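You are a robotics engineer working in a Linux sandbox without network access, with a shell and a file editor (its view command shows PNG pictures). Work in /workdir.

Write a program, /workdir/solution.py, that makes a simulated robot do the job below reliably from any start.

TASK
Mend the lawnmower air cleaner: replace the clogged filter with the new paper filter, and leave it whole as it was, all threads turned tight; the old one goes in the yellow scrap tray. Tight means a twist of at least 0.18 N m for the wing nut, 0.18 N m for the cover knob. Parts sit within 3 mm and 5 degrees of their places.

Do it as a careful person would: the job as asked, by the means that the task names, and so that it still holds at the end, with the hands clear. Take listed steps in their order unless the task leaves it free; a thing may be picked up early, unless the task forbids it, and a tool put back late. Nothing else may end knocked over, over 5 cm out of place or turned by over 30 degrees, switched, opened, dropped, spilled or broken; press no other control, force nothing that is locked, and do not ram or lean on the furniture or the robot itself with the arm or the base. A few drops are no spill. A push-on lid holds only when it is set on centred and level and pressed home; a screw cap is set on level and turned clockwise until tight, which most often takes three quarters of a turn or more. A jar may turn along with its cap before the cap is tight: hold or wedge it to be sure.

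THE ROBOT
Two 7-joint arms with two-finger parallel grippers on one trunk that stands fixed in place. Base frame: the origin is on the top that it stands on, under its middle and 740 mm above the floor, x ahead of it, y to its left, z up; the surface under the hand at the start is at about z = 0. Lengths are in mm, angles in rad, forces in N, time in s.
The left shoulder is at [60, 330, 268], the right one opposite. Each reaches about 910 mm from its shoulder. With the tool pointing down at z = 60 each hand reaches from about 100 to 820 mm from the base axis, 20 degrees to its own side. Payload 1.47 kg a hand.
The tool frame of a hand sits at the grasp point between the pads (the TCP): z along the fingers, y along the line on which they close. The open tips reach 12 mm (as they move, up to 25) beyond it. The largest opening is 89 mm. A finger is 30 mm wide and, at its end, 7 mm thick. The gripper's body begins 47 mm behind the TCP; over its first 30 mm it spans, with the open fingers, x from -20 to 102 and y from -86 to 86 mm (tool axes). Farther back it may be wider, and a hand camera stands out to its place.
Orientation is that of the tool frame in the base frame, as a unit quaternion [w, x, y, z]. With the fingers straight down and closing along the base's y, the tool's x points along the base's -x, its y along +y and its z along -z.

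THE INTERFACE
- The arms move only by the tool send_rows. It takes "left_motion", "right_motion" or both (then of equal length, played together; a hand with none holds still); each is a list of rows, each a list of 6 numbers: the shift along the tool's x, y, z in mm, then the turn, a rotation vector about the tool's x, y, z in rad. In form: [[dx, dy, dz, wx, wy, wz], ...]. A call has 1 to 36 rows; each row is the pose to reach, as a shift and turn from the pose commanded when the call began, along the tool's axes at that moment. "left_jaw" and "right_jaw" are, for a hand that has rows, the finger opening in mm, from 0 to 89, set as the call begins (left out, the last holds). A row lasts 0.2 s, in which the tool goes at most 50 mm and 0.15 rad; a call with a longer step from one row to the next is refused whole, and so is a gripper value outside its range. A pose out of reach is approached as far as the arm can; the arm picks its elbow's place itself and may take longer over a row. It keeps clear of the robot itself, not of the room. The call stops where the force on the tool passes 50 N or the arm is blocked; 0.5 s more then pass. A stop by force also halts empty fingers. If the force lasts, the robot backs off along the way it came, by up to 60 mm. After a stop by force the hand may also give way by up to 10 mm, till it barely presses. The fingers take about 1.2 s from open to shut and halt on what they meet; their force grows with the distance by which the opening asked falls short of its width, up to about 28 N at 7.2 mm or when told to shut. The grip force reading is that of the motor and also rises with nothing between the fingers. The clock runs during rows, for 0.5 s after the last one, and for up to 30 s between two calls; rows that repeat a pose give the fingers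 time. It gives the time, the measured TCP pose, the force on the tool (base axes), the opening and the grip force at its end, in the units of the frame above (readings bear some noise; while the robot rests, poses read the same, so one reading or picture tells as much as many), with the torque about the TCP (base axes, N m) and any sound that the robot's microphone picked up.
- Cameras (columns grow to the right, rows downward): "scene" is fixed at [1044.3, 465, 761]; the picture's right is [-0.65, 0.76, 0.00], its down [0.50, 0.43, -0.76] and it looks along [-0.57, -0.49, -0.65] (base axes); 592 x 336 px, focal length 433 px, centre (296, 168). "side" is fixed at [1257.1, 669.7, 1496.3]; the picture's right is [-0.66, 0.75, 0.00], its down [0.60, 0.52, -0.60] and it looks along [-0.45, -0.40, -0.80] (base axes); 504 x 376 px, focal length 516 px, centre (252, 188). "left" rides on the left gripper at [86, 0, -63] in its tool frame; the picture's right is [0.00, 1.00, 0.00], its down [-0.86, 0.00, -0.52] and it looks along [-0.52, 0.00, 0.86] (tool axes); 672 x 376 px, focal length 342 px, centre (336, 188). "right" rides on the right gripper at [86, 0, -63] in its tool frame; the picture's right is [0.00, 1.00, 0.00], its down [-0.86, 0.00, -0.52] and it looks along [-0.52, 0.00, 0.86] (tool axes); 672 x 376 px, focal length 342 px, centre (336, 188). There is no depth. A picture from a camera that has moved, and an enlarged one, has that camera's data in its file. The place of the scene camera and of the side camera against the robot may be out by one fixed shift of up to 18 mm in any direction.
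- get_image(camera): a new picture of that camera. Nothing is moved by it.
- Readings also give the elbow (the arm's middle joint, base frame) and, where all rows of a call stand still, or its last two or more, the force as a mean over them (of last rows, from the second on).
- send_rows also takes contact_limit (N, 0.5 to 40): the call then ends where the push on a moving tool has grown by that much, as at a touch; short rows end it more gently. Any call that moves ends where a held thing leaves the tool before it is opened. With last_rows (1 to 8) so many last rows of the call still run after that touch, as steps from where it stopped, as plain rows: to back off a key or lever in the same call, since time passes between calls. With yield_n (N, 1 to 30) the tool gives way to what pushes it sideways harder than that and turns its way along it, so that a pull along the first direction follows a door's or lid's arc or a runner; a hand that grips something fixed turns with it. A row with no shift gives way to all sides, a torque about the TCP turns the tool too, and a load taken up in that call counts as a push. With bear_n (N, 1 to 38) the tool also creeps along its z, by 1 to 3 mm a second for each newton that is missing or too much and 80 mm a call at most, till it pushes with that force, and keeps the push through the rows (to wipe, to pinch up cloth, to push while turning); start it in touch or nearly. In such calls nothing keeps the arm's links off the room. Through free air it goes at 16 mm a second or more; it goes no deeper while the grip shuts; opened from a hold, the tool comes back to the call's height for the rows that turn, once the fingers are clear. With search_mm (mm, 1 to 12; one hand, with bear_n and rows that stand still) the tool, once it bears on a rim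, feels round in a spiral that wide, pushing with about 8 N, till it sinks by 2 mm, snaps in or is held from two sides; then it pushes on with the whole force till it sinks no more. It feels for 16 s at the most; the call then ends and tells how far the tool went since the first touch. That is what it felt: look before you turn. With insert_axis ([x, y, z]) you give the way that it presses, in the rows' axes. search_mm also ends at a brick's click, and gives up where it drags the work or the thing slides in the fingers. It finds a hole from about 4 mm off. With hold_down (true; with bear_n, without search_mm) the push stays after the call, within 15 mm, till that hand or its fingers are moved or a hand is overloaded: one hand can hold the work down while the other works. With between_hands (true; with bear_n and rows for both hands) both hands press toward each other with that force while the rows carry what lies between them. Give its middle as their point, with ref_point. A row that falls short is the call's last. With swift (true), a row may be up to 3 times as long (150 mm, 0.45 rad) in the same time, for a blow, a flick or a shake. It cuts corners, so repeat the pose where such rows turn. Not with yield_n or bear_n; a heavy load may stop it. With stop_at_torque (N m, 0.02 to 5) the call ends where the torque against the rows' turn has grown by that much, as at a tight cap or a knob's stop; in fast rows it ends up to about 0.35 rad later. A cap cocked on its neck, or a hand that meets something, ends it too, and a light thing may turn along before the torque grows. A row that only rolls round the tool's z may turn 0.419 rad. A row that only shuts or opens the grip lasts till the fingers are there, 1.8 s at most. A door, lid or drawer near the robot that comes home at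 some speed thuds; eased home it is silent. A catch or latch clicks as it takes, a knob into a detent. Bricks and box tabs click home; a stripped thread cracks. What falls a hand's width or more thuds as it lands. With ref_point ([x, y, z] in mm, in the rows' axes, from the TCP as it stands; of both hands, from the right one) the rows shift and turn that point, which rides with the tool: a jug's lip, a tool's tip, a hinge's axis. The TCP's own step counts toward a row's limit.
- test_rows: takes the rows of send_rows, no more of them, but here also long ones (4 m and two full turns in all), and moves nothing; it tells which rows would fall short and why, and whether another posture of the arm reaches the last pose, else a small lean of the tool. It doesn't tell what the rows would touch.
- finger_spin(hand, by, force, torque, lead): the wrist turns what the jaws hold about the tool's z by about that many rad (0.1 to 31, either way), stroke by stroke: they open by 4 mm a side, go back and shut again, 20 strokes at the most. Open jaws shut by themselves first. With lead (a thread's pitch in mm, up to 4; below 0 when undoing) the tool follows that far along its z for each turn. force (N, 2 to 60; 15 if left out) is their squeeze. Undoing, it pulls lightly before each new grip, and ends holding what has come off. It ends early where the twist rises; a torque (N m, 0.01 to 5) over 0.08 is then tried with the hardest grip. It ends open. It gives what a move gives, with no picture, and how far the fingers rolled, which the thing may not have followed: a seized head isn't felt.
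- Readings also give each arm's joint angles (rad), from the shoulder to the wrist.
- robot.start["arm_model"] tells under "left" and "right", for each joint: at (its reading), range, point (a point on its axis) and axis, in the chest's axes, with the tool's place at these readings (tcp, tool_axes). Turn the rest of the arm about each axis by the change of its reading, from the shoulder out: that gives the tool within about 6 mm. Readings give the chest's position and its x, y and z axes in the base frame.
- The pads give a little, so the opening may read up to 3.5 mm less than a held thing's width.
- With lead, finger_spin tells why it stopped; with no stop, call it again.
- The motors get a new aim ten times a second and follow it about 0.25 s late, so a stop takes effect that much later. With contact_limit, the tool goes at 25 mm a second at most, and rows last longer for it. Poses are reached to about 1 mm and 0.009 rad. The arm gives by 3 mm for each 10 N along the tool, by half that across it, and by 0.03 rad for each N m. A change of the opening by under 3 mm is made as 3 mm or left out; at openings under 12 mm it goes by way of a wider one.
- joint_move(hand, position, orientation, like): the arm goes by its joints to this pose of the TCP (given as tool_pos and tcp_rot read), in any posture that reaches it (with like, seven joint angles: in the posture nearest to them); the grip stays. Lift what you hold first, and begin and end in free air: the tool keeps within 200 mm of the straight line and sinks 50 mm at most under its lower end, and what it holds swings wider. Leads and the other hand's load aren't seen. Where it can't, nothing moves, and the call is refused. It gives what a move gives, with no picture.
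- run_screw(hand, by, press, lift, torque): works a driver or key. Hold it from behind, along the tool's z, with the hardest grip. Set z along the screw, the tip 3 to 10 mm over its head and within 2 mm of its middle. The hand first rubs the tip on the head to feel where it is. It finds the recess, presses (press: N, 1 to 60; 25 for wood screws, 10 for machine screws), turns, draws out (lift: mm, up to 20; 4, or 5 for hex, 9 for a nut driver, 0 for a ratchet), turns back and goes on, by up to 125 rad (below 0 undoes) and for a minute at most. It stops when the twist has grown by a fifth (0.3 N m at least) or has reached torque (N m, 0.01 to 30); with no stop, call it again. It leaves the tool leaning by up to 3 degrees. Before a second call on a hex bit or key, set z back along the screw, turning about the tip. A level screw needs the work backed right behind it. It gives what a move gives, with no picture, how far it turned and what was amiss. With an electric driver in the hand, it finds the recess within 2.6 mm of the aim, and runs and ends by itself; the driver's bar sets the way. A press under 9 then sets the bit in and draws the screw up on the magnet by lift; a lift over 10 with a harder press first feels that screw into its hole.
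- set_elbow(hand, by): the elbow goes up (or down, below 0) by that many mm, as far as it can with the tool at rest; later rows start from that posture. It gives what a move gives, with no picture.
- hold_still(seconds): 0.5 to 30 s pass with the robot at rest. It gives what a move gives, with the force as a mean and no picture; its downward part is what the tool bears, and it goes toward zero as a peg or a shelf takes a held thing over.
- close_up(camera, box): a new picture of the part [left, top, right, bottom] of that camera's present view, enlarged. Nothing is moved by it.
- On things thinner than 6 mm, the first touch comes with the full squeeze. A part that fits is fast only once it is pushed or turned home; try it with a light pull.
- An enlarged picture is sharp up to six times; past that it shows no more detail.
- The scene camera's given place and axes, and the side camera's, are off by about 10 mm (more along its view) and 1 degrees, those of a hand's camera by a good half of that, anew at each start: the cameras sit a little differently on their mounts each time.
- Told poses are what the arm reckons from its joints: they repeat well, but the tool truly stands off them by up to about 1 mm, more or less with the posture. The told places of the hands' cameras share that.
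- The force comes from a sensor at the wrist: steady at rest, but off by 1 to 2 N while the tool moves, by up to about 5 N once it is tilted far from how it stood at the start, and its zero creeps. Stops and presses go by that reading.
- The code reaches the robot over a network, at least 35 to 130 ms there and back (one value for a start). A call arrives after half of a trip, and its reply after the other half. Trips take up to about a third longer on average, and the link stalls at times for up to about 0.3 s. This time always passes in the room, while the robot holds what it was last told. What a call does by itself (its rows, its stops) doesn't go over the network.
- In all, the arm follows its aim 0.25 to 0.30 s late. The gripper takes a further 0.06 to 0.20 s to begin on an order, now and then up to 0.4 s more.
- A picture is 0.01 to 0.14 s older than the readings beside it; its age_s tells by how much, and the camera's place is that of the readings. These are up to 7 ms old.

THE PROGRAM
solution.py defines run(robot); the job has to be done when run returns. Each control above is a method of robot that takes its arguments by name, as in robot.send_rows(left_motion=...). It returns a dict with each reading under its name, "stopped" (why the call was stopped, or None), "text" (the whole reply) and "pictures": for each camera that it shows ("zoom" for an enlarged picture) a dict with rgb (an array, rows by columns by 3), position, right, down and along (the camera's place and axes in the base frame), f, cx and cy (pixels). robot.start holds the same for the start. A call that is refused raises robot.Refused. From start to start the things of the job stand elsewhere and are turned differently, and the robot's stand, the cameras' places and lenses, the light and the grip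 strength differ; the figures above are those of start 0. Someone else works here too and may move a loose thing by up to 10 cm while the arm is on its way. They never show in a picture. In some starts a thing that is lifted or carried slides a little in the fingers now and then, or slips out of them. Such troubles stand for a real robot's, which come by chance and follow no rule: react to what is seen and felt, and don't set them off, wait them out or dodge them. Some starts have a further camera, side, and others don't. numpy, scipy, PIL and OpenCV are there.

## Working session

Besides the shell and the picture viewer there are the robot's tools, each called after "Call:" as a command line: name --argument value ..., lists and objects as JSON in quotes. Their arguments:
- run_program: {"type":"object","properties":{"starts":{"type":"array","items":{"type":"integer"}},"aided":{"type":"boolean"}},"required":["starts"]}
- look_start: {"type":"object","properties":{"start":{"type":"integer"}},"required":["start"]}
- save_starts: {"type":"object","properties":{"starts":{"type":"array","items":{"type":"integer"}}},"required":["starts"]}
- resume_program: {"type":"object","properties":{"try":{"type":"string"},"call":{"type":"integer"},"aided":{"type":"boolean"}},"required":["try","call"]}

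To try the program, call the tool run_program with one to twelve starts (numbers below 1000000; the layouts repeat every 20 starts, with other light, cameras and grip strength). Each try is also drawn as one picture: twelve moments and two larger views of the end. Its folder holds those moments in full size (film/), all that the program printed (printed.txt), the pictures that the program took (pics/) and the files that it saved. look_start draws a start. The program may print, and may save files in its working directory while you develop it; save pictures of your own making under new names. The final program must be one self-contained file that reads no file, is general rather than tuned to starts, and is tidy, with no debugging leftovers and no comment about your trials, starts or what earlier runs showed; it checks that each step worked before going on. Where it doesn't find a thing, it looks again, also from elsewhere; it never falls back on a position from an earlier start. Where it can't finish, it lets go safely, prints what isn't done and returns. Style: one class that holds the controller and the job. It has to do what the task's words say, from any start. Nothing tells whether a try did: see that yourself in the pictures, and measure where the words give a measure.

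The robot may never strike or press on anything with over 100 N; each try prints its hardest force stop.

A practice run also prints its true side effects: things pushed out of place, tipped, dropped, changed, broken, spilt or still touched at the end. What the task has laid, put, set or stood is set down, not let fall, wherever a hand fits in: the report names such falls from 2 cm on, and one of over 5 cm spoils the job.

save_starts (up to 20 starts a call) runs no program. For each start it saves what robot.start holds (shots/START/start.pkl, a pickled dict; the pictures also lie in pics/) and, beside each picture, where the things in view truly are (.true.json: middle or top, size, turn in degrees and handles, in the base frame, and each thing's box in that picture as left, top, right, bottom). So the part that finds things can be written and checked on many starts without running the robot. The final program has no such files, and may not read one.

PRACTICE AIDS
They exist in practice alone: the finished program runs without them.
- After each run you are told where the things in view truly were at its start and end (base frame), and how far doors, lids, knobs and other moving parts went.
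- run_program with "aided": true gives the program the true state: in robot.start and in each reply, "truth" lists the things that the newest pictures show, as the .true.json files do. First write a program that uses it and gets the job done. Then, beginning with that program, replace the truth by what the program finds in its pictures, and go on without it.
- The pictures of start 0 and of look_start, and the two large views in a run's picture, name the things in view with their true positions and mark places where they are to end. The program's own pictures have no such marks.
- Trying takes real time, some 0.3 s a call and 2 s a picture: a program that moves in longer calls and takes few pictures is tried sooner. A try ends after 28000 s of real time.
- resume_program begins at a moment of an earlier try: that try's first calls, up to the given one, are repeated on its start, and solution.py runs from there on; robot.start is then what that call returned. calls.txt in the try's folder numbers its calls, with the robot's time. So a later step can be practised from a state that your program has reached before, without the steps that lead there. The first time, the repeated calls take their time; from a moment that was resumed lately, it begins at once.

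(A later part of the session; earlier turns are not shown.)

```bash
cd /workdir && ls && cat job0.py
```

```text
base_exp.py
dbg0.py
e1.py
e10.py
e2.py
e3.py
e4.py
e5.py
e6.py
e7.py
e8.py
e9.py
job0.py
m_left0.png
m_left1.png
m_right0.png
m_right1.png
m_scene0.png
m_scene1.png
mont.py
ortho.py
pics
runs
shots
solution.py
start0
survey.py
v.png
import numpy as np
import cv2
from scipy.spatial.transform import Rotation

PI = np.pi
UP = np.array([0.0, 0.0, 1.0])
HANDS = ("left", "right")
PARTS = {
    "knob": dict(radius=17, height=19, seat=154, pinch=14.5, width=33.5, opening=48, pitch=1.0),
    "cover": dict(radius=38.5, height=82, seat=72, pinch=76, width=47.6, opening=68),
    "nut": dict(radius=17, height=14, seat=130, pinch=14.3, width=15.6, opening=46, pitch=1.25),
    "old filter": dict(radius=28, height=52, seat=78, pinch=45, width=56, opening=74),
    "new filter": dict(radius=28, height=52, seat=78, pinch=41, width=56, opening=78),
}
STUD_TOP = 168
PINCH = 12
MAX_ROLL = 2.4

class Trouble(Exception):
    pass

def wrap(a):
    return (a + PI) % (2 * PI) - PI

def turn_z(a):
    return Rotation.from_euler("z", a).as_matrix()

def at(xy, z):
    return np.array([xy[0], xy[1], z], float)

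class Job:
    def __init__(self, robot):
        self.robot = robot
        self.state = dict(robot.start)
        model = robot.start["arm_model"]
        chest = np.array(robot.start["chest position"])
        self.shoulder = {h: chest + model[h]["point"][1] for h in HANDS}
        self.roll_sign = {h: np.sign(np.dot(model[h]["axis"][6], model[h]["tool_axes"][2])) for h in HANDS}
        self.aim = {h: self.pose(h) for h in HANDS}
        self.hand = "right"
        self.held = None
        self.places = {}

    def pose(self, hand):
        w, x, y, z = self.state[hand + "_tcp_rot"]
        return np.array(self.state[hand + "_tool_pos"], float), Rotation.from_quat([x, y, z, w]).as_matrix()

    def azimuth(self, hand, p):
        return np.arctan2(p[1] - self.shoulder[hand][1], p[0] - self.shoulder[hand][0])

    def radius(self, hand, p):
        return np.hypot(p[1] - self.shoulder[hand][1], p[0] - self.shoulder[hand][0])

    def axes(self, hand, p, roll, tilt=0.0):
        return turn_z(self.azimuth(hand, p) - roll) @ np.diag([1.0, -1, -1]) @ Rotation.from_euler("y", tilt).as_matrix()

    def attitude(self, hand):
        p, R = self.aim[hand]
        heading = np.arctan2(R[0, 1], -R[1, 1])
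        joint = self.roll_sign[hand] * self.state[hand + "_joint angles"][6]
        return joint + wrap(self.azimuth(hand, p) - heading - joint), np.arcsin(R[2, 0])

    def stretch(self, hand, p, tilt=0.0):
        return np.hypot(self.radius(hand, p) - 247 * np.sin(tilt) - 76 * np.cos(tilt),
                        p[2] + 247 * np.cos(tilt) - 76 * np.sin(tilt) - self.shoulder[hand][2])

    def reaches(self, hand, p):
        return self.radius(hand, p) > 205 and self.stretch(hand, at(p, p[2] + 150)) < 635

    def play(self, poses, jaw=None, hand=None, **limits):
        hand = hand or self.hand
        for i in range(0, len(poses), 36):
            p0, R0 = self.aim[hand]
            chunk = poses[i:i + 36]
            rows = [[*(R0.T @ (p - p0)), *Rotation.from_matrix(R0.T @ R).as_rotvec()] for p, R in chunk]
            order = {hand + "_motion": np.round(rows, 5).tolist()}
            if jaw is not None:
                order[hand + "_jaw"] = float(jaw)
            reply = self.robot.send_rows(**order, **limits)
            self.state.update(reply)
            self.aim[hand] = chunk[-1]
            if reply["stopped"] or "out of reach" in reply["text"]:
                self.aim[hand] = self.pose(hand)
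                return reply["stopped"] or "out of reach"
            if "bear_n" in limits:
                self.aim[hand] = at(chunk[-1][0], self.pose(hand)[0][2]), chunk[-1][1]
        return None

    def travel(self, way, roll=None, tilt=None, jaw=None, hand=None):
        hand = hand or self.hand
        roll0, tilt0 = self.attitude(hand)
        roll = roll0 if roll is None else roll
        tilt = tilt0 if tilt is None else tilt
        step, spin = (30, 0.25) if self.held else (45, 0.36)
        poses = []
        start = self.aim[hand][0]
        spans = [np.linalg.norm((b - a)[:2]) for a, b in zip([start] + way, way)]
        turning = int(np.argmax(spans)) if max(spans) > 5 else (len(way) - 1) // 2
        for k, end in enumerate(way):
            a = (roll0, tilt0) if k <= turning else (roll, tilt)
            b = (roll0, tilt0) if k < turning else (roll, tilt)
            t = np.linspace(0, 1, 200)
            line = start + np.outer(t, end - start)
            out = line[:, :2] - self.shoulder[hand][:2]
            r = np.linalg.norm(out, axis=1)
            line[:, :2] += out * np.maximum(0, min(r[0], r[-1], 300) / r - 1)[:, None]
            rolls, tilts = a[0] + t * (b[0] - a[0]), a[1] + t * (b[1] - a[1])
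            headings = np.unwrap(self.azimuth(hand, line.T)) - rolls
            limit = spin if abs(tilts).max() < 0.02 else 0.13
            cost = np.maximum(np.linalg.norm(np.diff(line, axis=0), axis=1) / step,
                              np.hypot(np.diff(headings), np.diff(tilts)) / limit)
            cost = np.concatenate([[0], np.cumsum(cost + 1e-9)])
            n = int(np.ceil(cost[-1]))
            weights = np.array([0.5] + [1.0] * (n - 1) + [0.5]) if n > 1 else np.ones(1)
            for s in np.interp(np.cumsum(weights) / weights.sum() * cost[-1], cost, t):
                p = np.array([np.interp(s, t, c) for c in line.T])
                poses.append((p, self.axes(hand, p, np.interp(s, t, rolls), np.interp(s, t, tilts))))
            start = end
        stop = self.play(poses, jaw, hand)
        if stop:
            raise Trouble(stop)
        (p, R), (q, S) = self.aim[hand], self.pose(hand)
        self.aim[hand] = p + 0.4 * (q - p), Rotation.from_rotvec(0.4 * Rotation.from_matrix(S @ R.T).as_rotvec()).as_matrix() @ R

    def slide(self, target, limit, jaw=None):
        p, R = self.aim[self.hand]
        n = max(1, int(np.ceil(np.linalg.norm(target - p) / 5)))
        stop = self.play([(p + (target - p) * i / n, R) for i in range(1, n + 1)], jaw, contact_limit=limit)
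        if stop and "as was asked" not in stop:
            raise Trouble(stop)
        if stop:
            self.aim[self.hand] = at(target, self.pose(self.hand)[0][2]), R
        return bool(stop)

    def jaws(self, opening):
        self.play([self.aim[self.hand]], opening)
        return self.state[self.hand + "_gripper_width"]

    def picture(self, camera=None):
        camera = camera or self.hand
        reply = self.robot.get_image(camera=camera)
        self.state.update(reply)
        return reply["pictures"][camera]

    def obstacles(self, but=None):
        cols = [(0, 0, 65, 900)] + [(*self.shoulder[h][:2], 85, 380) for h in HANDS]
        cols += [(*self.stud, 42, 174), (*self.stud, 90, 80), (*self.stud, 115, 12), (*self.tray[:2], 85, 56)]
        cols += [(*p[:2], PARTS[n]["radius"], p[2] + PARTS[n]["height"]) for n, p in self.places.items() if n != but]
        R = turn_z(self.leaflet[2])[:2, :2]
        for u in np.linspace(-200, 200, 17):
            for v in np.linspace(-86, 86, 8):
                cols.append((*(self.leaflet[:2] + R @ (u, v)), 14, min(265, (v + 105) * 1.9)))
        cols += [(*(self.leaflet[:2] + R @ (u, 140)), 25, 900) for u in range(-800, 801, 40)]
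        return np.array(cols, float)

    def clearance(self, p, R, opening, cols):
        side = opening / 2 + 6
        balls = np.array([(0, s * y, z, r) for s in (-1, 1) for y, z, r in ((side, 8, 15), (side + 6, -18, 17), (66, -48, 20), (35, -105, 45))]
                         + [(86, 0, -66, 22), (0, 0, -190, 55)], float)
        c = p + balls[:, :3] @ R.T
        across = np.linalg.norm(c[:, None, :2] - cols[:, :2], axis=2) - cols[:, 2]
        above = c[:, None, 2] - cols[:, 3]
        gap = np.hypot(np.maximum(across, 0), np.maximum(above, 0)) + np.minimum(np.maximum(across, above), 0) - balls[:, 3:]
        return gap.min(axis=1)

    def best_roll(self, p, name, rolls=None, hand=None):
        hand = hand or self.hand
        cols = self.obstacles(but=name)
        now = self.attitude(hand)[0]
        rolls = np.linspace(-2.2, 2.2, 23) if rolls is None else rolls
        return min(rolls, key=lambda roll: 0.02 * abs(roll - now) + np.exp(
            -self.clearance(p, self.axes(hand, p, roll), PARTS[name]["opening"], cols) / 25).sum())

    def hop(self, target, roll=None, tilt=0.0, jaw=None):
        start = self.aim[self.hand][0]
        hang = PARTS[self.held]["pinch"] + PINCH if self.held else 26
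        cols = self.obstacles(but=self.held)
        cols = cols[cols[:, 3] < 300]
        line = start[:2] + np.outer(np.linspace(0, 1, 30), (target - start)[:2])
        gap = np.linalg.norm(line[:, None] - cols[:, :2], axis=2).min(axis=0) - cols[:, 2]
        z = max([start[2], target[2]] + list(cols[gap < 65, 3] + hang + 15) + list(cols[gap < 125, 3] - 30))
        z0 = z if self.stretch(self.hand, at(target, z), tilt) < 635 else max(target[2], min(z, 245))
        way = [at(start, z)] * int(z > start[2] + 1) + [at(target, z0)] + [target] * int(z0 > target[2] + 1)
        self.travel(way, roll, tilt, jaw)

    def stow(self, hand):
        side = np.sign(self.shoulder[hand][1])
        R = turn_z(self.leaflet[2])
        best = None
        for a in np.arange(0, 1.45, 0.2):
            p = at(self.shoulder[hand][:2] + 320 * np.array([np.cos(a), side * np.sin(a)]), 400)
            if best is not None and (p[:2] - self.leaflet[:2]) @ R[:2, 1] > -20:
                break
            best = p
        self.travel([at(self.aim[hand][0], 400), best], side * 1.6, 0, 89, hand)

    def free_spot(self, name):
        cols = self.obstacles(but=name)
        g = np.stack(np.meshgrid(np.arange(60, 800, 10), np.arange(-500, 500, 10)), -1).reshape(-1, 2).astype(float)
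        gap = np.linalg.norm(g[:, None] - cols[:, :2], axis=2) - cols[:, 2]
        room = np.minimum((gap - np.where(cols[:, 3] > 70, 35, 0)).min(axis=1), self.bare(g)) - PARTS[name]["radius"]
        r = self.radius(self.hand, g.T)
        cost = np.linalg.norm(g - self.stud, axis=1) + 6 * np.maximum(0, 60 - room) + 5 * np.maximum(0, np.maximum(260 - r, r - 620))
        return g[np.argmin(cost)]

    def tcp_for(self, name, foot, roll, tilt=0.0):
        pinch = foot + PARTS[name]["pinch"] * UP
        return pinch - PINCH * self.axes(self.hand, pinch, roll, tilt)[:, 2]

    def shut(self, name, foot):
        width = self.jaws(0)
        if abs(width - PARTS[name]["width"]) > 3:
            raise Trouble("grip")
        p, R = self.pose(self.hand)
        self.offset = R.T @ (foot - p) * (1, 0, 1)
        self.held = name

    def release(self):
        self.jaws(PARTS[self.held]["opening"])
        self.held = None

    def pick(self, name):
        part = PARTS[name]
        foot = self.places[name]
        for k in range(4):
            roll = self.best_roll(self.tcp_for(name, foot, 0), name)
            self.hop(foot + (part["height"] + 80) * UP, roll, jaw=part["opening"])
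            seen, yaw = self.locate(name, foot)
            moved, foot = np.linalg.norm(seen - foot), seen
            self.places[name] = foot
            if moved < 8:
                break
        if name == "nut":
            base = wrap(2 * (self.azimuth(self.hand, foot) - yaw)) / 2
            roll = self.best_roll(self.tcp_for(name, foot, 0), name, [r for r in (base - PI, base, base + PI) if abs(r) < MAX_ROLL])
        self.travel([foot + (part["height"] + 35) * UP], roll)
        if self.slide(self.tcp_for(name, foot, roll), 6):
            raise Trouble("touched")
        self.shut(name, foot)
        del self.places[name]
        self.travel([self.aim[self.hand][0] + 30 * UP])

    def tcp_holding(self, foot, roll, tilt=0.0):
        p = foot + 40 * UP
        for _ in range(3):
            p = foot - self.axes(self.hand, p, roll, tilt) @ self.offset
        return p

    def set_down(self, foot, roll=None, tilt=0.0):
        name = self.held
        if roll is None:
            roll = self.best_roll(self.tcp_holding(foot, 0), name)
        p = self.tcp_holding(foot, roll, tilt)
        self.hop(p + 20 * UP, roll, tilt)
        self.slide(p - 8 * UP, 3)
        self.release()
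        self.places[name] = foot
        self.travel([at(p, foot[2] + PARTS[name]["height"] + 80)])
        self.locate(name, foot)

    def view_carb(self, stage, roll, tilt=0.0):
        z = STUD_TOP + 25 + (PARTS[self.held]["pinch"] + PINCH if self.held else 35)
        p = at(self.stud, z)
        self.hop(p - 35 * self.axes(self.hand, p, roll)[:, 0], roll, tilt)
        return self.locate_stud(stage)

    def take_off(self, name, roll=0.0, tilt=0.0):
        part = PARTS[name]
        self.view_carb(name, roll)
        foot = at(self.stud, part["seat"])
        p = self.tcp_for(name, foot, roll, tilt)
        self.travel([at(p, STUD_TOP + 40)], roll, tilt, part["opening"])
        if self.slide(p, 6):
            raise Trouble("touched")
        self.shut(name, foot)
        self.draw_off()

    def draw_off(self):
        if self.slide(at(self.aim[self.hand][0], STUD_TOP + 16 + PARTS[self.held]["pinch"] + PINCH), 8):
            raise Trouble("stuck")

    def twist(self, z, roll, step=0.38):
        (p, _), roll0 = self.aim[self.hand], self.attitude(self.hand)[0]
        n = max(1, int(np.ceil(abs(roll - roll0) / step)))
        return [(at(self.stud, p[2] + (z - p[2]) * i / n), self.axes(self.hand, self.stud, roll0 + (roll - roll0) * i / n)) for i in range(1, n + 1)]

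    def push(self):
        return self.state.get(self.hand + "_mean force", self.state[self.hand + "_wrist_force"])[2]

    def unscrew(self, name):
        part = PARTS[name]
        yaw = self.view_carb(name, 0.0)
        if name == "nut":
            start, end = wrap(2 * (self.azimuth(self.hand, self.stud) - yaw - 0.8)) / 2 + 0.8, -PI / 2
        else:
            start, end = 2.3, -2.3
        z = part["seat"] + part["pinch"] + PINCH
        self.travel([at(self.stud, STUD_TOP + 40)], start, jaw=part["opening"])
        zero = self.state[self.hand + "_wrist_force"][2]
        if self.slide(at(self.stud, z), 6):
            raise Trouble("touched")
        self.turned = 0
        for k in range(30):
            self.shut(name, at(self.stud, z - part["pinch"] - PINCH))
            z += part["pitch"] * (start - end) / (2 * PI)
            self.turned += start - end
            rows = self.twist(z, end, 0.38 if k else 0.2)
            self.play(rows + [(rows[-1][0] + 2 * UP, rows[-1][1])] * 3)
            if self.push() - zero > -1.8 and not self.slide(at(self.stud, z + 9), 5):
                return self.draw_off()
            start = -end
            self.held = None
            self.play([(at(self.stud, z), self.aim[self.hand][1])] * 3 + self.twist(z, start), part["opening"])
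        raise Trouble("thread")

    def mount(self, roll):
        name = self.held
        part = PARTS[name]
        self.view_carb("for " + name, roll)
        p = self.tcp_holding(at(self.stud, STUD_TOP + 8), roll)
        self.travel([at(p, self.aim[self.hand][0][2]), p], roll)
        self.picture()
        self.slide(p + (part["seat"] - STUD_TOP - 14) * UP, 4)
        p, R = self.pose(self.hand)
        self.log("mounted", (p + R @ self.offset)[2] - part["seat"])
        if "pitch" in part:
            self.screw(name)
        self.release()
        self.travel([at(self.aim[self.hand][0], STUD_TOP + 60)])

    def screw(self, name):
        part = PARTS[name]
        end = PI / 2 if name == "nut" else 2.2
        zero = self.state[self.hand + "_ft_torque"][2]
        self.play(self.twist(self.aim[self.hand][0][2], end, 0.3), bear_n=4)
        self.log("pull", self.slide(self.aim[self.hand][0] + 5 * UP, 5))
        z = part["seat"] + part["pinch"] + PINCH + 5.5 * part["pitch"]
        for k in range(30):
            roll = self.attitude(self.hand)[0]
            start = roll - PI * np.floor((roll + MAX_ROLL) / PI) if name == "nut" else -end
            self.play([self.aim[self.hand]] * 3 + self.twist(z, start), part["opening"])
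            self.jaws(0)
            z = max(z - part["pitch"] * (end - start) / (2 * PI), part["seat"] + part["pinch"] + PINCH)
            if self.play(self.twist(z, end, 0.3), stop_at_torque=0.13):
                for j in range(20):
                    roll = self.attitude(self.hand)[0]
                    if roll > 2.7:
                        break
                    self.play(self.twist(z, roll + 0.05))
                    if self.state[self.hand + "_ft_torque"][2] - zero > 0.36:
                        return self.log("tight", k, self.state[self.hand + "_ft_torque"][2])
        raise Trouble("thread")

    def run(self):
        self.travel([np.array([270.0, 250, 430])], -1.9, hand="left")
        self.travel([np.array([270.0, -250, 430])], 1.9, hand="right")
        self.survey([self.picture(h) for h in HANDS])
        self.hand = min(HANDS, key=lambda h: 1000 * (not self.reaches(h, at(self.stud, 130))) + 500 * (not self.reaches(h, self.places["new filter"]))
                        + 0.3 * self.radius(h, self.places["new filter"]))
        self.stow(HANDS[self.hand == "left"])
        for roll, z, back, aside in ((1.8, 250, 0, 0), (0.6, 235, 25, 35), (-0.6, 300, 50, -50), (-1.8, 235, 0, -30), (-0.3, 250, 45, 0)):
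            p = at(self.stud, z)
            R = self.axes(self.hand, p, roll)
            self.hop(p - back * R[:, 0] + aside * R[:, 1], roll)
            self.locate_stud("calib")
        self.unscrew("knob")
        self.set_down(at(self.free_spot("knob"), 0))
        self.take_off("cover")
        self.set_down(at(self.free_spot("cover"), 0))
        self.unscrew("nut")
        self.set_down(at(self.free_spot("nut"), 0))
        tilt = next(t for t in (0, 0.15, 0.3, 0.45, 0.6) if self.stretch(self.hand, at(self.tray, 200), t) < 630)
        self.take_off("old filter", 0.0, tilt)
        spot = self.tray[:2].copy()
        out = spot - self.shoulder[self.hand][:2]
        spot += out * max(0, 208 / np.linalg.norm(out) - 1)
        roll = 0.0 if tilt else self.best_roll(at(spot, 60), "old filter")
        self.hop(self.tcp_holding(at(spot, 130), roll, tilt), roll, tilt)
        self.locate_tray()
        self.set_down(at(self.tray[:2] + 0 * out + out * max(0, 208 / np.linalg.norm(out) - 1), 4), roll, tilt)
        for name, roll in (("new filter", 0.0), ("nut", -2.2), ("cover", 0.0), ("knob", -2.2)):
            self.pick(name)
            self.mount(roll)
        self.view_carb("done", 0.0)
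```

```bash
cd /workdir && cat dbg0.py && cat mont.py && cat ortho.py && ls runs && cat runs/014_start0/printed.txt | tail -30
```

```text
import pickle, traceback
NAMES={'knob':'cover knob','cover':'air filter cover','nut':'wing nut','old filter':'clogged filter','new filter':'paper filter','carb':'mower carburettor','tray':'yellow scrap tray','leaflet':'leaflet'}
class Spy:
    def __init__(s,robot):
        s.r=robot; s.start=robot.start; s.Refused=robot.Refused; s.truth={}; s.n=0; s.f=open('trace.txt','w'); s.job=None; s.pics=[]; s.last={}
        s.note(robot.start)
        for k,p in robot.start['pictures'].items(): s.keep('start '+k,p)
    def keep(s,tag,p):
        q=dict(p); q['rgb']=cv2.imencode('.png',p['rgb'])[1]; j=s.job
        s.pics.append(dict(tag=tag,n=s.n,pic=q,truth=dict(s.truth),held=j and j.held,hand=j and j.hand,state={k:v for k,v in (j.state if j else s.start).items() if k not in ('pictures','truth','text')}))
    def note(s,r):
        s.now={}
        for t in r.get('truth') or []:
            for k,v in NAMES.items():
                if t['name']==v and ('centre' in t or k not in s.now):
                    s.now[k]=s.truth[k]=t
    def __getattr__(s,name):
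        def f(**k):
            s.n+=1
            r=getattr(s.r,name)(**k); s.note(r); j=s.job; h=j.hand
            fr=[x.name for x in traceback.extract_stack()[:-1] if x.name not in ('play','run','<module>')][-4:]
            if name in ('get_image','close_up'):
                for c,p in r['pictures'].items(): s.keep('/'.join(fr),p)
            if h+'_tool_pos' in r:
                p=np.array(r[h+'_tool_pos']); w,x,y,z=r[h+'_tcp_rot']; R=Rotation.from_quat([x,y,z,w]).as_matrix()
                inh=''
                if j.held in s.now:
                    t=s.now[j.held]; inh=f" in-hand {np.round(R.T@(np.array(t['centre'])-p),0)} tilt {t['tilt']} yaw {t['yaw']}"
                print(s.n,r.get('time'),name,'/'.join(fr),p,'q7',r[h+'_joint angles'][6],'F',r[h+'_wrist_force'],'Tz',r[h+'_ft_torque'][2],'w',r[h+'_gripper_width'],'g',r[h+'_finger_force'],j.held,inh,(r['stopped'] or '')[:150],[l for l in r['text'].split('\n') if not l.startswith(('time','left_','right_','chest','left j','right j','stopped'))] or '',file=s.f,flush=True)
            for k_,t in s.now.items():
                c=np.array(t.get('centre',t.get('top')))
                if k_ in s.last and k_!=j.held and np.linalg.norm((c-s.last[k_])[:2])>4 and k_!=getattr(s,'was',None): print('   MOVED',k_,s.last[k_],'->',c,t.get('tilt'),'call',s.n,'/'.join(fr)); print('   MOVED',k_,s.last[k_],c,file=s.f)
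                s.last[k_]=c
            s.was=j.held
            return r
        return f
class Aided(Job):
    def log(s,*a): print(s.robot.n,s.held,*a)
    def t(s,k):
        t=s.robot.truth[k]; c=np.array(t.get('centre',t.get('top')),float); return c,np.radians(t['yaw']),t
    def tag(s,t): s.robot.pics[-1]['tag']=t
    def survey(s,pics):
        s.stud=s.t('carb')[0][:2]+(-.3,-.3); c,y,_=s.t('tray'); s.tray=at(c,y)
        if 'leaflet' not in s.robot.truth: s.picture('scene'); s.picture('side')
        c,y,_=s.t('leaflet'); s.leaflet=at(c,y); s.places['new filter']=at(s.t('new filter')[0],0)
        s.pl=[t for t in s.state['truth']+s.robot.start['truth'] if t['name']=='pliers']
    def bare(s,g):
        d=np.full(len(g),999.)
        for t in s.pl: d=np.linalg.norm(g-t['centre'][:2],axis=1)-80
        return d
    def zoom(s,P,half):
        c=s.last_pic; d=np.array(P)-c['position']; z=d@c['along']
        u=c['cx']+c['f']*(d@c['right'])/z; v=c['cy']+c['f']*(d@c['down'])/z; r=c['f']*half/z
        s.robot.close_up(camera=s.hand,box=[int(max(0,u-r*1.78)),int(max(0,v-r)),int(min(672,u+r*1.78)),int(min(376,v+r))])
    def locate(s,name,foot):
        s.last_pic=s.picture(); s.tag('locate '+name); c,y,t=s.t(name)
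        if name=='nut': s.zoom(foot+7*UP,35); s.tag('zoom nut')
        return at(c,t['foot_top_z'][0]),y
    def locate_stud(s,stage):
        s.last_pic=s.picture(); s.tag('stud '+stage); s.stud=s.t('carb')[0][:2]+(-.3,-.3)
        if stage=='nut': s.zoom(at(s.stud,137),35); s.tag('zoom stud nut'); return s.t('nut')[1] if 'nut' in s.robot.truth else s.t('carb')[1]
    def locate_tray(s):
        s.picture(); s.tag('tray'); c,y,_=s.t('tray'); s.tray=at(c,y)
def run(robot):
    spy=Spy(robot); job=Aided(spy); spy.job=job
    try: job.run(); print('DONE')
    except Exception as e:
        print('FAIL',spy.n,repr(e),[x.name for x in traceback.extract_tb(e.__traceback__)])
        robot.hold_still(seconds=2)
        for c in (job.hand,'scene','side'):
            try: job.picture(c); job.tag('fail '+c)
            except Exception: pass
        print({k:(t.get('centre'),t.get('tilt')) for k,t in spy.truth.items()})
    pickle.dump(spy.pics,open('pics.pkl','wb'))
import sys,glob
from PIL import Image
def mont(fs,out='v.png',cols=2,scale=1.0):
    ims=[Image.open(f).convert('RGB') for f in fs]
    w=int(max(i.size[0] for i in ims)*scale); h=int(max(i.size[1] for i in ims)*scale)
    rows=(len(ims)+cols-1)//cols
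    m=Image.new('RGB',(cols*w,rows*h))
    for i,im in enumerate(ims): m.paste(im.resize((int(im.size[0]*scale),int(im.size[1]*scale)),Image.LANCZOS),((i%cols)*w,(i//cols)*h))
    m.save(out)
if __name__=='__main__':
    run=sorted(glob.glob(f'runs/{sys.argv[1]}*'))[-1]; cols=int(sys.argv[2]); sc=float(sys.argv[3])
    fs=[]
    for p in sys.argv[4:]: fs+=sorted(glob.glob(f'{run}/{p}' if '/' in p else f'{run}/pics/{p}*.png'))
    print([f.split('/')[-1] for f in fs]); mont(fs,cols=cols,scale=sc)
import pickle,numpy as np,cv2
def proj(c,P):
    d=P-c['position']; z=d@c['along']
    return c['cx']+c['f']*(d@c['right'])/z, c['cy']+c['f']*(d@c['down'])/z, z
def ortho(c,z=0,res=4):
    xs=np.arange(1000,-200,-res); ys=np.arange(700,-700,-res)
    X,Y=np.meshgrid(xs,ys,indexing='ij'); P=np.stack([X,Y,0*X+z],-1).astype(float)
    u,v,d=proj(c,P); u[d<0]=-1
    return cv2.remap(np.ascontiguousarray(c['rgb']),u.astype('f4'),v.astype('f4'),cv2.INTER_LINEAR)
if __name__=='__main__':
    rows=[]
    for s in (0,2,13,10):
        d=pickle.load(open(f'shots/{s}/start.pkl','rb'))
        ims=[]
        for k in ('scene','side','right','left'):
            im=ortho(d['pictures'][k]); im=(255*(im/255.)**0.7).astype('u1')
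            for g in range(0,300,25): im[g,::3]=(0,255,255) if g!=250 else (255,255,255)
            for g in range(0,350,25): im[::3,g]=(0,255,255) if g!=175 else (255,255,255)
            ims.append(im)
        rows.append(np.hstack(ims))
    cv2.imwrite('v.png',np.vstack(rows)[...,::-1])
002_start13
003_start1
004_start1
005_start1
006_start1
007_start1
008_start1
009_start1
010_start13
011_start1
012_start1
013_start1
014_start0
014_start13
FAIL 1 Refused('row 1 steps farther than a row can; nothing moved') ['run', 'run', 'travel', 'play', 'f', 'call', '_answer']
{'carb': ([591.0, -50.0, 84.0], 0), 'new filter': ([389.0, 72.0, 26.0], 0), 'cover': ([591.0, -50.0, 113.0], 0), 'knob': ([591.0, -50.0, 163.0], 0), 'tray': (None, None), 'leaflet': ([600.0, -311.0, 133.0], 0)}
```

```bash
cd /workdir && cat > solution.py <<'EOF'
import numpy as np
def run(robot):
    m=robot.start['arm_model']
    for h in m: print(h, m[h]['axis'][6], m[h]['tool_axes'], m[h]['point'])
    s=1
    for row in ([0,0,0,0,0,.4],[0,0,5,0,0,.4],[0,0,20,0,0,.4],[0.5,0,0,0,0,.4],[1,0,0,0,0,.4],[2,0,0,0,0,.4],[5,0,0,0,0,.4],[10,0,0,0,0,.4],[20,0,0,0,0,.4],[0,0,0,0.002,0,.4],[0,0,0,0.01,0,.4],[0,0,0,0.03,0,.4],[0,0,0,0.1,0,.4],[20,0,0,0,0,.2],[40,0,0,0,0,.149]):
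        r=[s*x for x in row]
        try:
            o=robot.send_rows(right_motion=[r]); print(row,'ok',o['time']); s=-s
        except robot.Refused as e: print(row,e)
EOF
```

```text
(no output)
```

Call:
run_program --starts '[1]' --aided true

```text
start 1: the program ran to its end; ended at 7 s after 15 calls; force stops 0; side effects: none; picture: runs/015_start1/film.png
truly, at the start (base frame, mm): mower carburettor middle [357.0, 60.0, 84.0], turned -88.0 degrees; paper filter middle [386.0, -177.0, 26.0], turned -145.0 degrees; air filter cover middle [357.0, 60.0, 113.0], turned -88.0 degrees; cover knob middle [357.0, 60.0, 163.0], turned -88.0 degrees; yellow scrap tray top [458.0, 270.0, 4.0], turned -90.0 degrees
truly, at the end (base frame, mm): mower carburettor middle [357.0, 60.0, 84.0], turned -88.0 degrees; paper filter middle [386.0, -177.0, 26.0], turned -145.0 degrees; air filter cover middle [357.0, 60.0, 113.0], turned -88.0 degrees; cover knob middle [357.0, 60.0, 163.0], turned -88.0 degrees; yellow scrap tray top [458.0, 270.0, 4.0], turned -90.0 degrees
left [0.0008, -0.0015, 1.0] [[-1.0, -0.0007, 0.0008], [-0.0007, 1.0, 0.0015], [-0.0008, 0.0015, -1.0]] [[60.0, 330.0, 0.0], [60.0, 330.0, 0.0], [11.1, 468.2, 253.7], [47.3, 438.2, 277.1], [289.4, 237.3, 433.2], [289.4, 237.3, 433.2], [344.9, 185.6, 336.1]]
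right [-0.001, -0.0015, -1.0] [[-1.0, 0.0005, 0.001], [0.0005, 1.0, -0.0015], [-0.001, -0.0015, -1.0]] [[60.0, -330.0, 0.0], [60.0, -330.0, 0.0], [18.1, -363.3, 288.1], [58.8, -331.6, 297.7], [324.1, -124.8, 398.8], [324.1, -124.8, 398.8], [383.9, -78.2, 301.6]]
[0, 0, 0, 0, 0, 0.4] ok 0.8
[0, 0, 5, 0, 0, 0.4] row 1 steps farther than a row can; nothing moved
[0, 0, 20, 0, 0, 0.4] row 1 steps farther than a row can; nothing moved
[0.5, 0, 0, 0, 0, 0.4] ok 1.7
[1, 0, 0, 0, 0, 0.4] ok 2.5
[2, 0, 0, 0, 0, 0.4] row 1 steps farther than a row can; nothing moved
[5, 0, 0, 0, 0, 0.4] row 1 steps farther than a row can; nothing moved
[10, 0, 0, 0, 0, 0.4] row 1 steps farther than a row can; nothing moved
[20, 0, 0, 0, 0, 0.4] row 1 steps farther than a row can; nothing moved
[0, 0, 0, 0.002, 0, 0.4] ok 3.6
[0, 0, 0, 0.01, 0, 0.4] ok 4.4
[0, 0, 0, 0.03, 0, 0.4] ok 5.2
[0, 0, 0, 0.1, 0, 0.4] ok 6.1
[20, 0, 0, 0, 0, 0.2] row 1 steps farther than a row can; nothing moved
[40, 0, 0, 0, 0, 0.149] ok 7.0
```

```bash
cd /workdir && python3 - <<'EOF'
s=open('job0.py').read()
s=s.replace('''        hand = hand or self.hand
        for i in range(0, len(poses), 36):
            p0, R0 = self.aim[hand]
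            chunk = poses[i:i + 36]''','''        hand = hand or self.hand
        steps = []
        for (p, R), (q, S) in zip([self.aim[hand]] + poses, poses):
            turn, shift = Rotation.from_matrix(R.T @ S).as_rotvec(), np.linalg.norm(q - p)
            fast = shift < 0.95 and np.linalg.norm(turn[:2]) < 0.03
            n = int(max(shift / 49, np.linalg.norm(turn) / (0.41 if fast else 0.148))) + 1
            steps += [(p + (q - p) * i / n, R @ Rotation.from_rotvec(turn * i / n).as_matrix()) for i in range(1, n + 1)]
        for i in range(0, len(steps), 36):
            p0, R0 = self.aim[hand]
            chunk = steps[i:i + 36]''')
s=s.replace("step, spin = (30, 0.25) if self.held else (45, 0.36)","step = 30 if self.held else 45")
s=s.replace("limit = spin if abs(tilts).max() < 0.02 else 0.13","limit = 0.38 if np.linalg.norm(end - start) < 2 and abs(tilts).max() < 0.02 else 0.14")
open('job0.py','w').write(s)
EOF
cat job0.py dbg0.py > solution.py
```

```text
(no output)
```

Call:
run_program --starts '[0,13,2]' --aided true

```text
start 0: the program ran to its end; ended at 297 s after 119 calls; force stops 0; side effects: none; picture: runs/016_start0/film.png
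truly, at the start (base frame, mm): mower carburettor middle [591.0, -50.0, 84.0], turned 177.0 degrees; paper filter middle [389.0, 72.0, 26.0], turned -1.0 degrees; air filter cover middle [591.0, -50.0, 113.0], turned 177.0 degrees; cover knob middle [591.0, -50.0, 163.0], turned 177.0 degrees; yellow scrap tray top [820.0, -108.0, 4.0], turned 180.0 degrees; leaflet middle [600.0, -311.0, 133.0], turned -178.0 degrees
truly, at the end (base frame, mm): mower carburettor middle [591.0, -50.0, 84.0], turned 177.0 degrees; paper filter middle [389.0, 72.0, 26.0], turned -1.0 degrees; air filter cover middle [490.0, 150.0, 41.0], turned -147.0 degrees; wing nut middle [391.0, -80.0, 7.0], turned 18.0 degrees; cover knob middle [619.0, 149.0, 10.0], turned 21.0 degrees; clogged filter middle [591.0, -50.0, 104.0], turned 177.0 degrees; yellow scrap tray top [820.0, -108.0, 4.0], turned 180.0 degrees; leaflet middle [600.0, -311.0, 133.0], turned -178.0 degrees; yellow scrap tray middle [820.0, -108.0, 18.0], turned 180.0 degrees
FAIL 115 StopIteration() ['run', 'run']
{'carb': ([591.0, -50.0, 84.0], 0), 'new filter': ([389.0, 72.0, 26.0], 0), 'cover': ([490.0, 150.0, 41.0], 0), 'knob': ([619.0, 149.0, 10.0], 0), 'tray': ([820.0, -108.0, 18.0], 0), 'leaflet': ([600.0, -311.0, 133.0], 0), 'nut': ([391.0, -80.0, 7.0], 0), 'old filter': ([591.0, -50.0, 104.0], 0)}

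start 13: the program ran to its end; ended at 172 s after 65 calls; force stops 0; side effects: none; picture: runs/016_start13/film.png
truly, at the start (base frame, mm): mower carburettor middle [188.0, -48.0, 84.0], turned -90.0 degrees; paper filter middle [191.0, -267.0, 26.0], turned 30.0 degrees; air filter cover middle [188.0, -48.0, 113.0], turned -90.0 degrees; cover knob middle [188.0, -48.0, 163.0], turned -90.0 degrees; yellow scrap tray top [208.0, 220.0, 4.0], turned -90.0 degrees; leaflet middle [453.0, 74.0, 133.0], turned -89.0 degrees; yellow scrap tray middle [208.0, 220.0, 18.0], turned -90.0 degrees
truly, at the end (base frame, mm): mower carburettor middle [188.0, -48.0, 84.0], turned -90.0 degrees; paper filter middle [191.0, -267.0, 26.0], turned 30.0 degrees; air filter cover middle [304.0, 142.0, 41.0], turned -126.0 degrees; wing nut middle [188.0, -48.0, 137.0], turned -90.0 degrees; cover knob middle [300.0, -219.0, 10.0], turned -53.0 degrees; clogged filter middle [188.0, -48.0, 104.0], turned -90.0 degrees; yellow scrap tray top [208.0, 220.0, 4.0], turned -90.0 degrees; leaflet middle [453.0, 74.0, 133.0], turned -89.0 degrees; yellow scrap tray middle [208.0, 220.0, 18.0], turned -90.0 degrees
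FAIL 61 Trouble('stopped in row 13 (left hand): the held thing left the tool; the commanded pose is now the measured one') ['run', 'run', 'set_down', 'hop', 'travel']
{'carb': ([188.0, -48.0, 84.0], 0), 'new filter': ([191.0, -267.0, 26.0], 0), 'cover': ([304.0, 142.0, 41.0], 0), 'knob': ([300.0, -219.0, 10.0], 0), 'tray': ([208.0, 220.0, 18.0], 0), 'leaflet': ([453.0, 74.0, 133.0], 0), 'nut': ([188.0, -48.0, 137.0], 0), 'old filter': ([188.0, -48.0, 104.0], 0)}

start 2: the program ran to its end; ended at 351 s after 150 calls; force stops 0; side effects: none; picture: runs/016_start2/film.png
truly, at the start (base frame, mm): mower carburettor middle [151.0, 113.0, 84.0], turned -151.0 degrees; paper filter middle [235.0, -147.0, 26.0], turned 63.0 degrees; air filter cover middle [151.0, 113.0, 113.0], turned -151.0 degrees; cover knob middle [151.0, 113.0, 163.0], turned -151.0 degrees; yellow scrap tray top [301.0, -21.0, 4.0], turned -38.0 degrees; leaflet middle [537.0, -75.0, 133.0], turned -137.0 degrees; yellow scrap tray middle [301.0, -21.0, 18.0], turned -38.0 degrees
truly, at the end (base frame, mm): mower carburettor middle [151.0, 113.0, 84.0], turned -151.0 degrees; paper filter middle [151.0, 113.0, 104.0], turned 95.0 degrees; air filter cover middle [459.0, 141.0, 41.0], turned -77.0 degrees; wing nut middle [251.0, 260.0, 7.0], turned -33.0 degrees; cover knob middle [350.0, 151.0, 10.0], turned -106.0 degrees; clogged filter middle [301.0, -20.0, 30.0], turned -177.0 degrees; yellow scrap tray top [301.0, -21.0, 4.0], turned -39.0 degrees; pliers middle [211.0, 355.0, 8.0], turned -137.0 degrees; yellow scrap tray middle [301.0, -21.0, 18.0], turned -39.0 degrees; leaflet middle [537.0, -75.0, 133.0], turned -137.0 degrees
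138 new filter mounted -0.0006248626762328513
   MOVED nut [309. 231.   7.] -> [251. 260.   7.] 0 call 144 _run_module_as_main/_run_code/pick/travel
FAIL 146 Trouble('grip') ['run', 'run', 'pick', 'shut']
{'carb': ([151.0, 113.0, 84.0], 0), 'new filter': ([151.0, 113.0, 104.0], 0), 'cover': ([459.0, 141.0, 41.0], 0), 'knob': ([350.0, 151.0, 10.0], 0), 'tray': ([301.0, -21.0, 18.0], 0), 'leaflet': ([537.0, -75.0, 133.0], 0), 'nut': ([251.0, 260.0, 7.0], 0), 'old filter': ([301.0, -20.0, 30.0], 0)}
```

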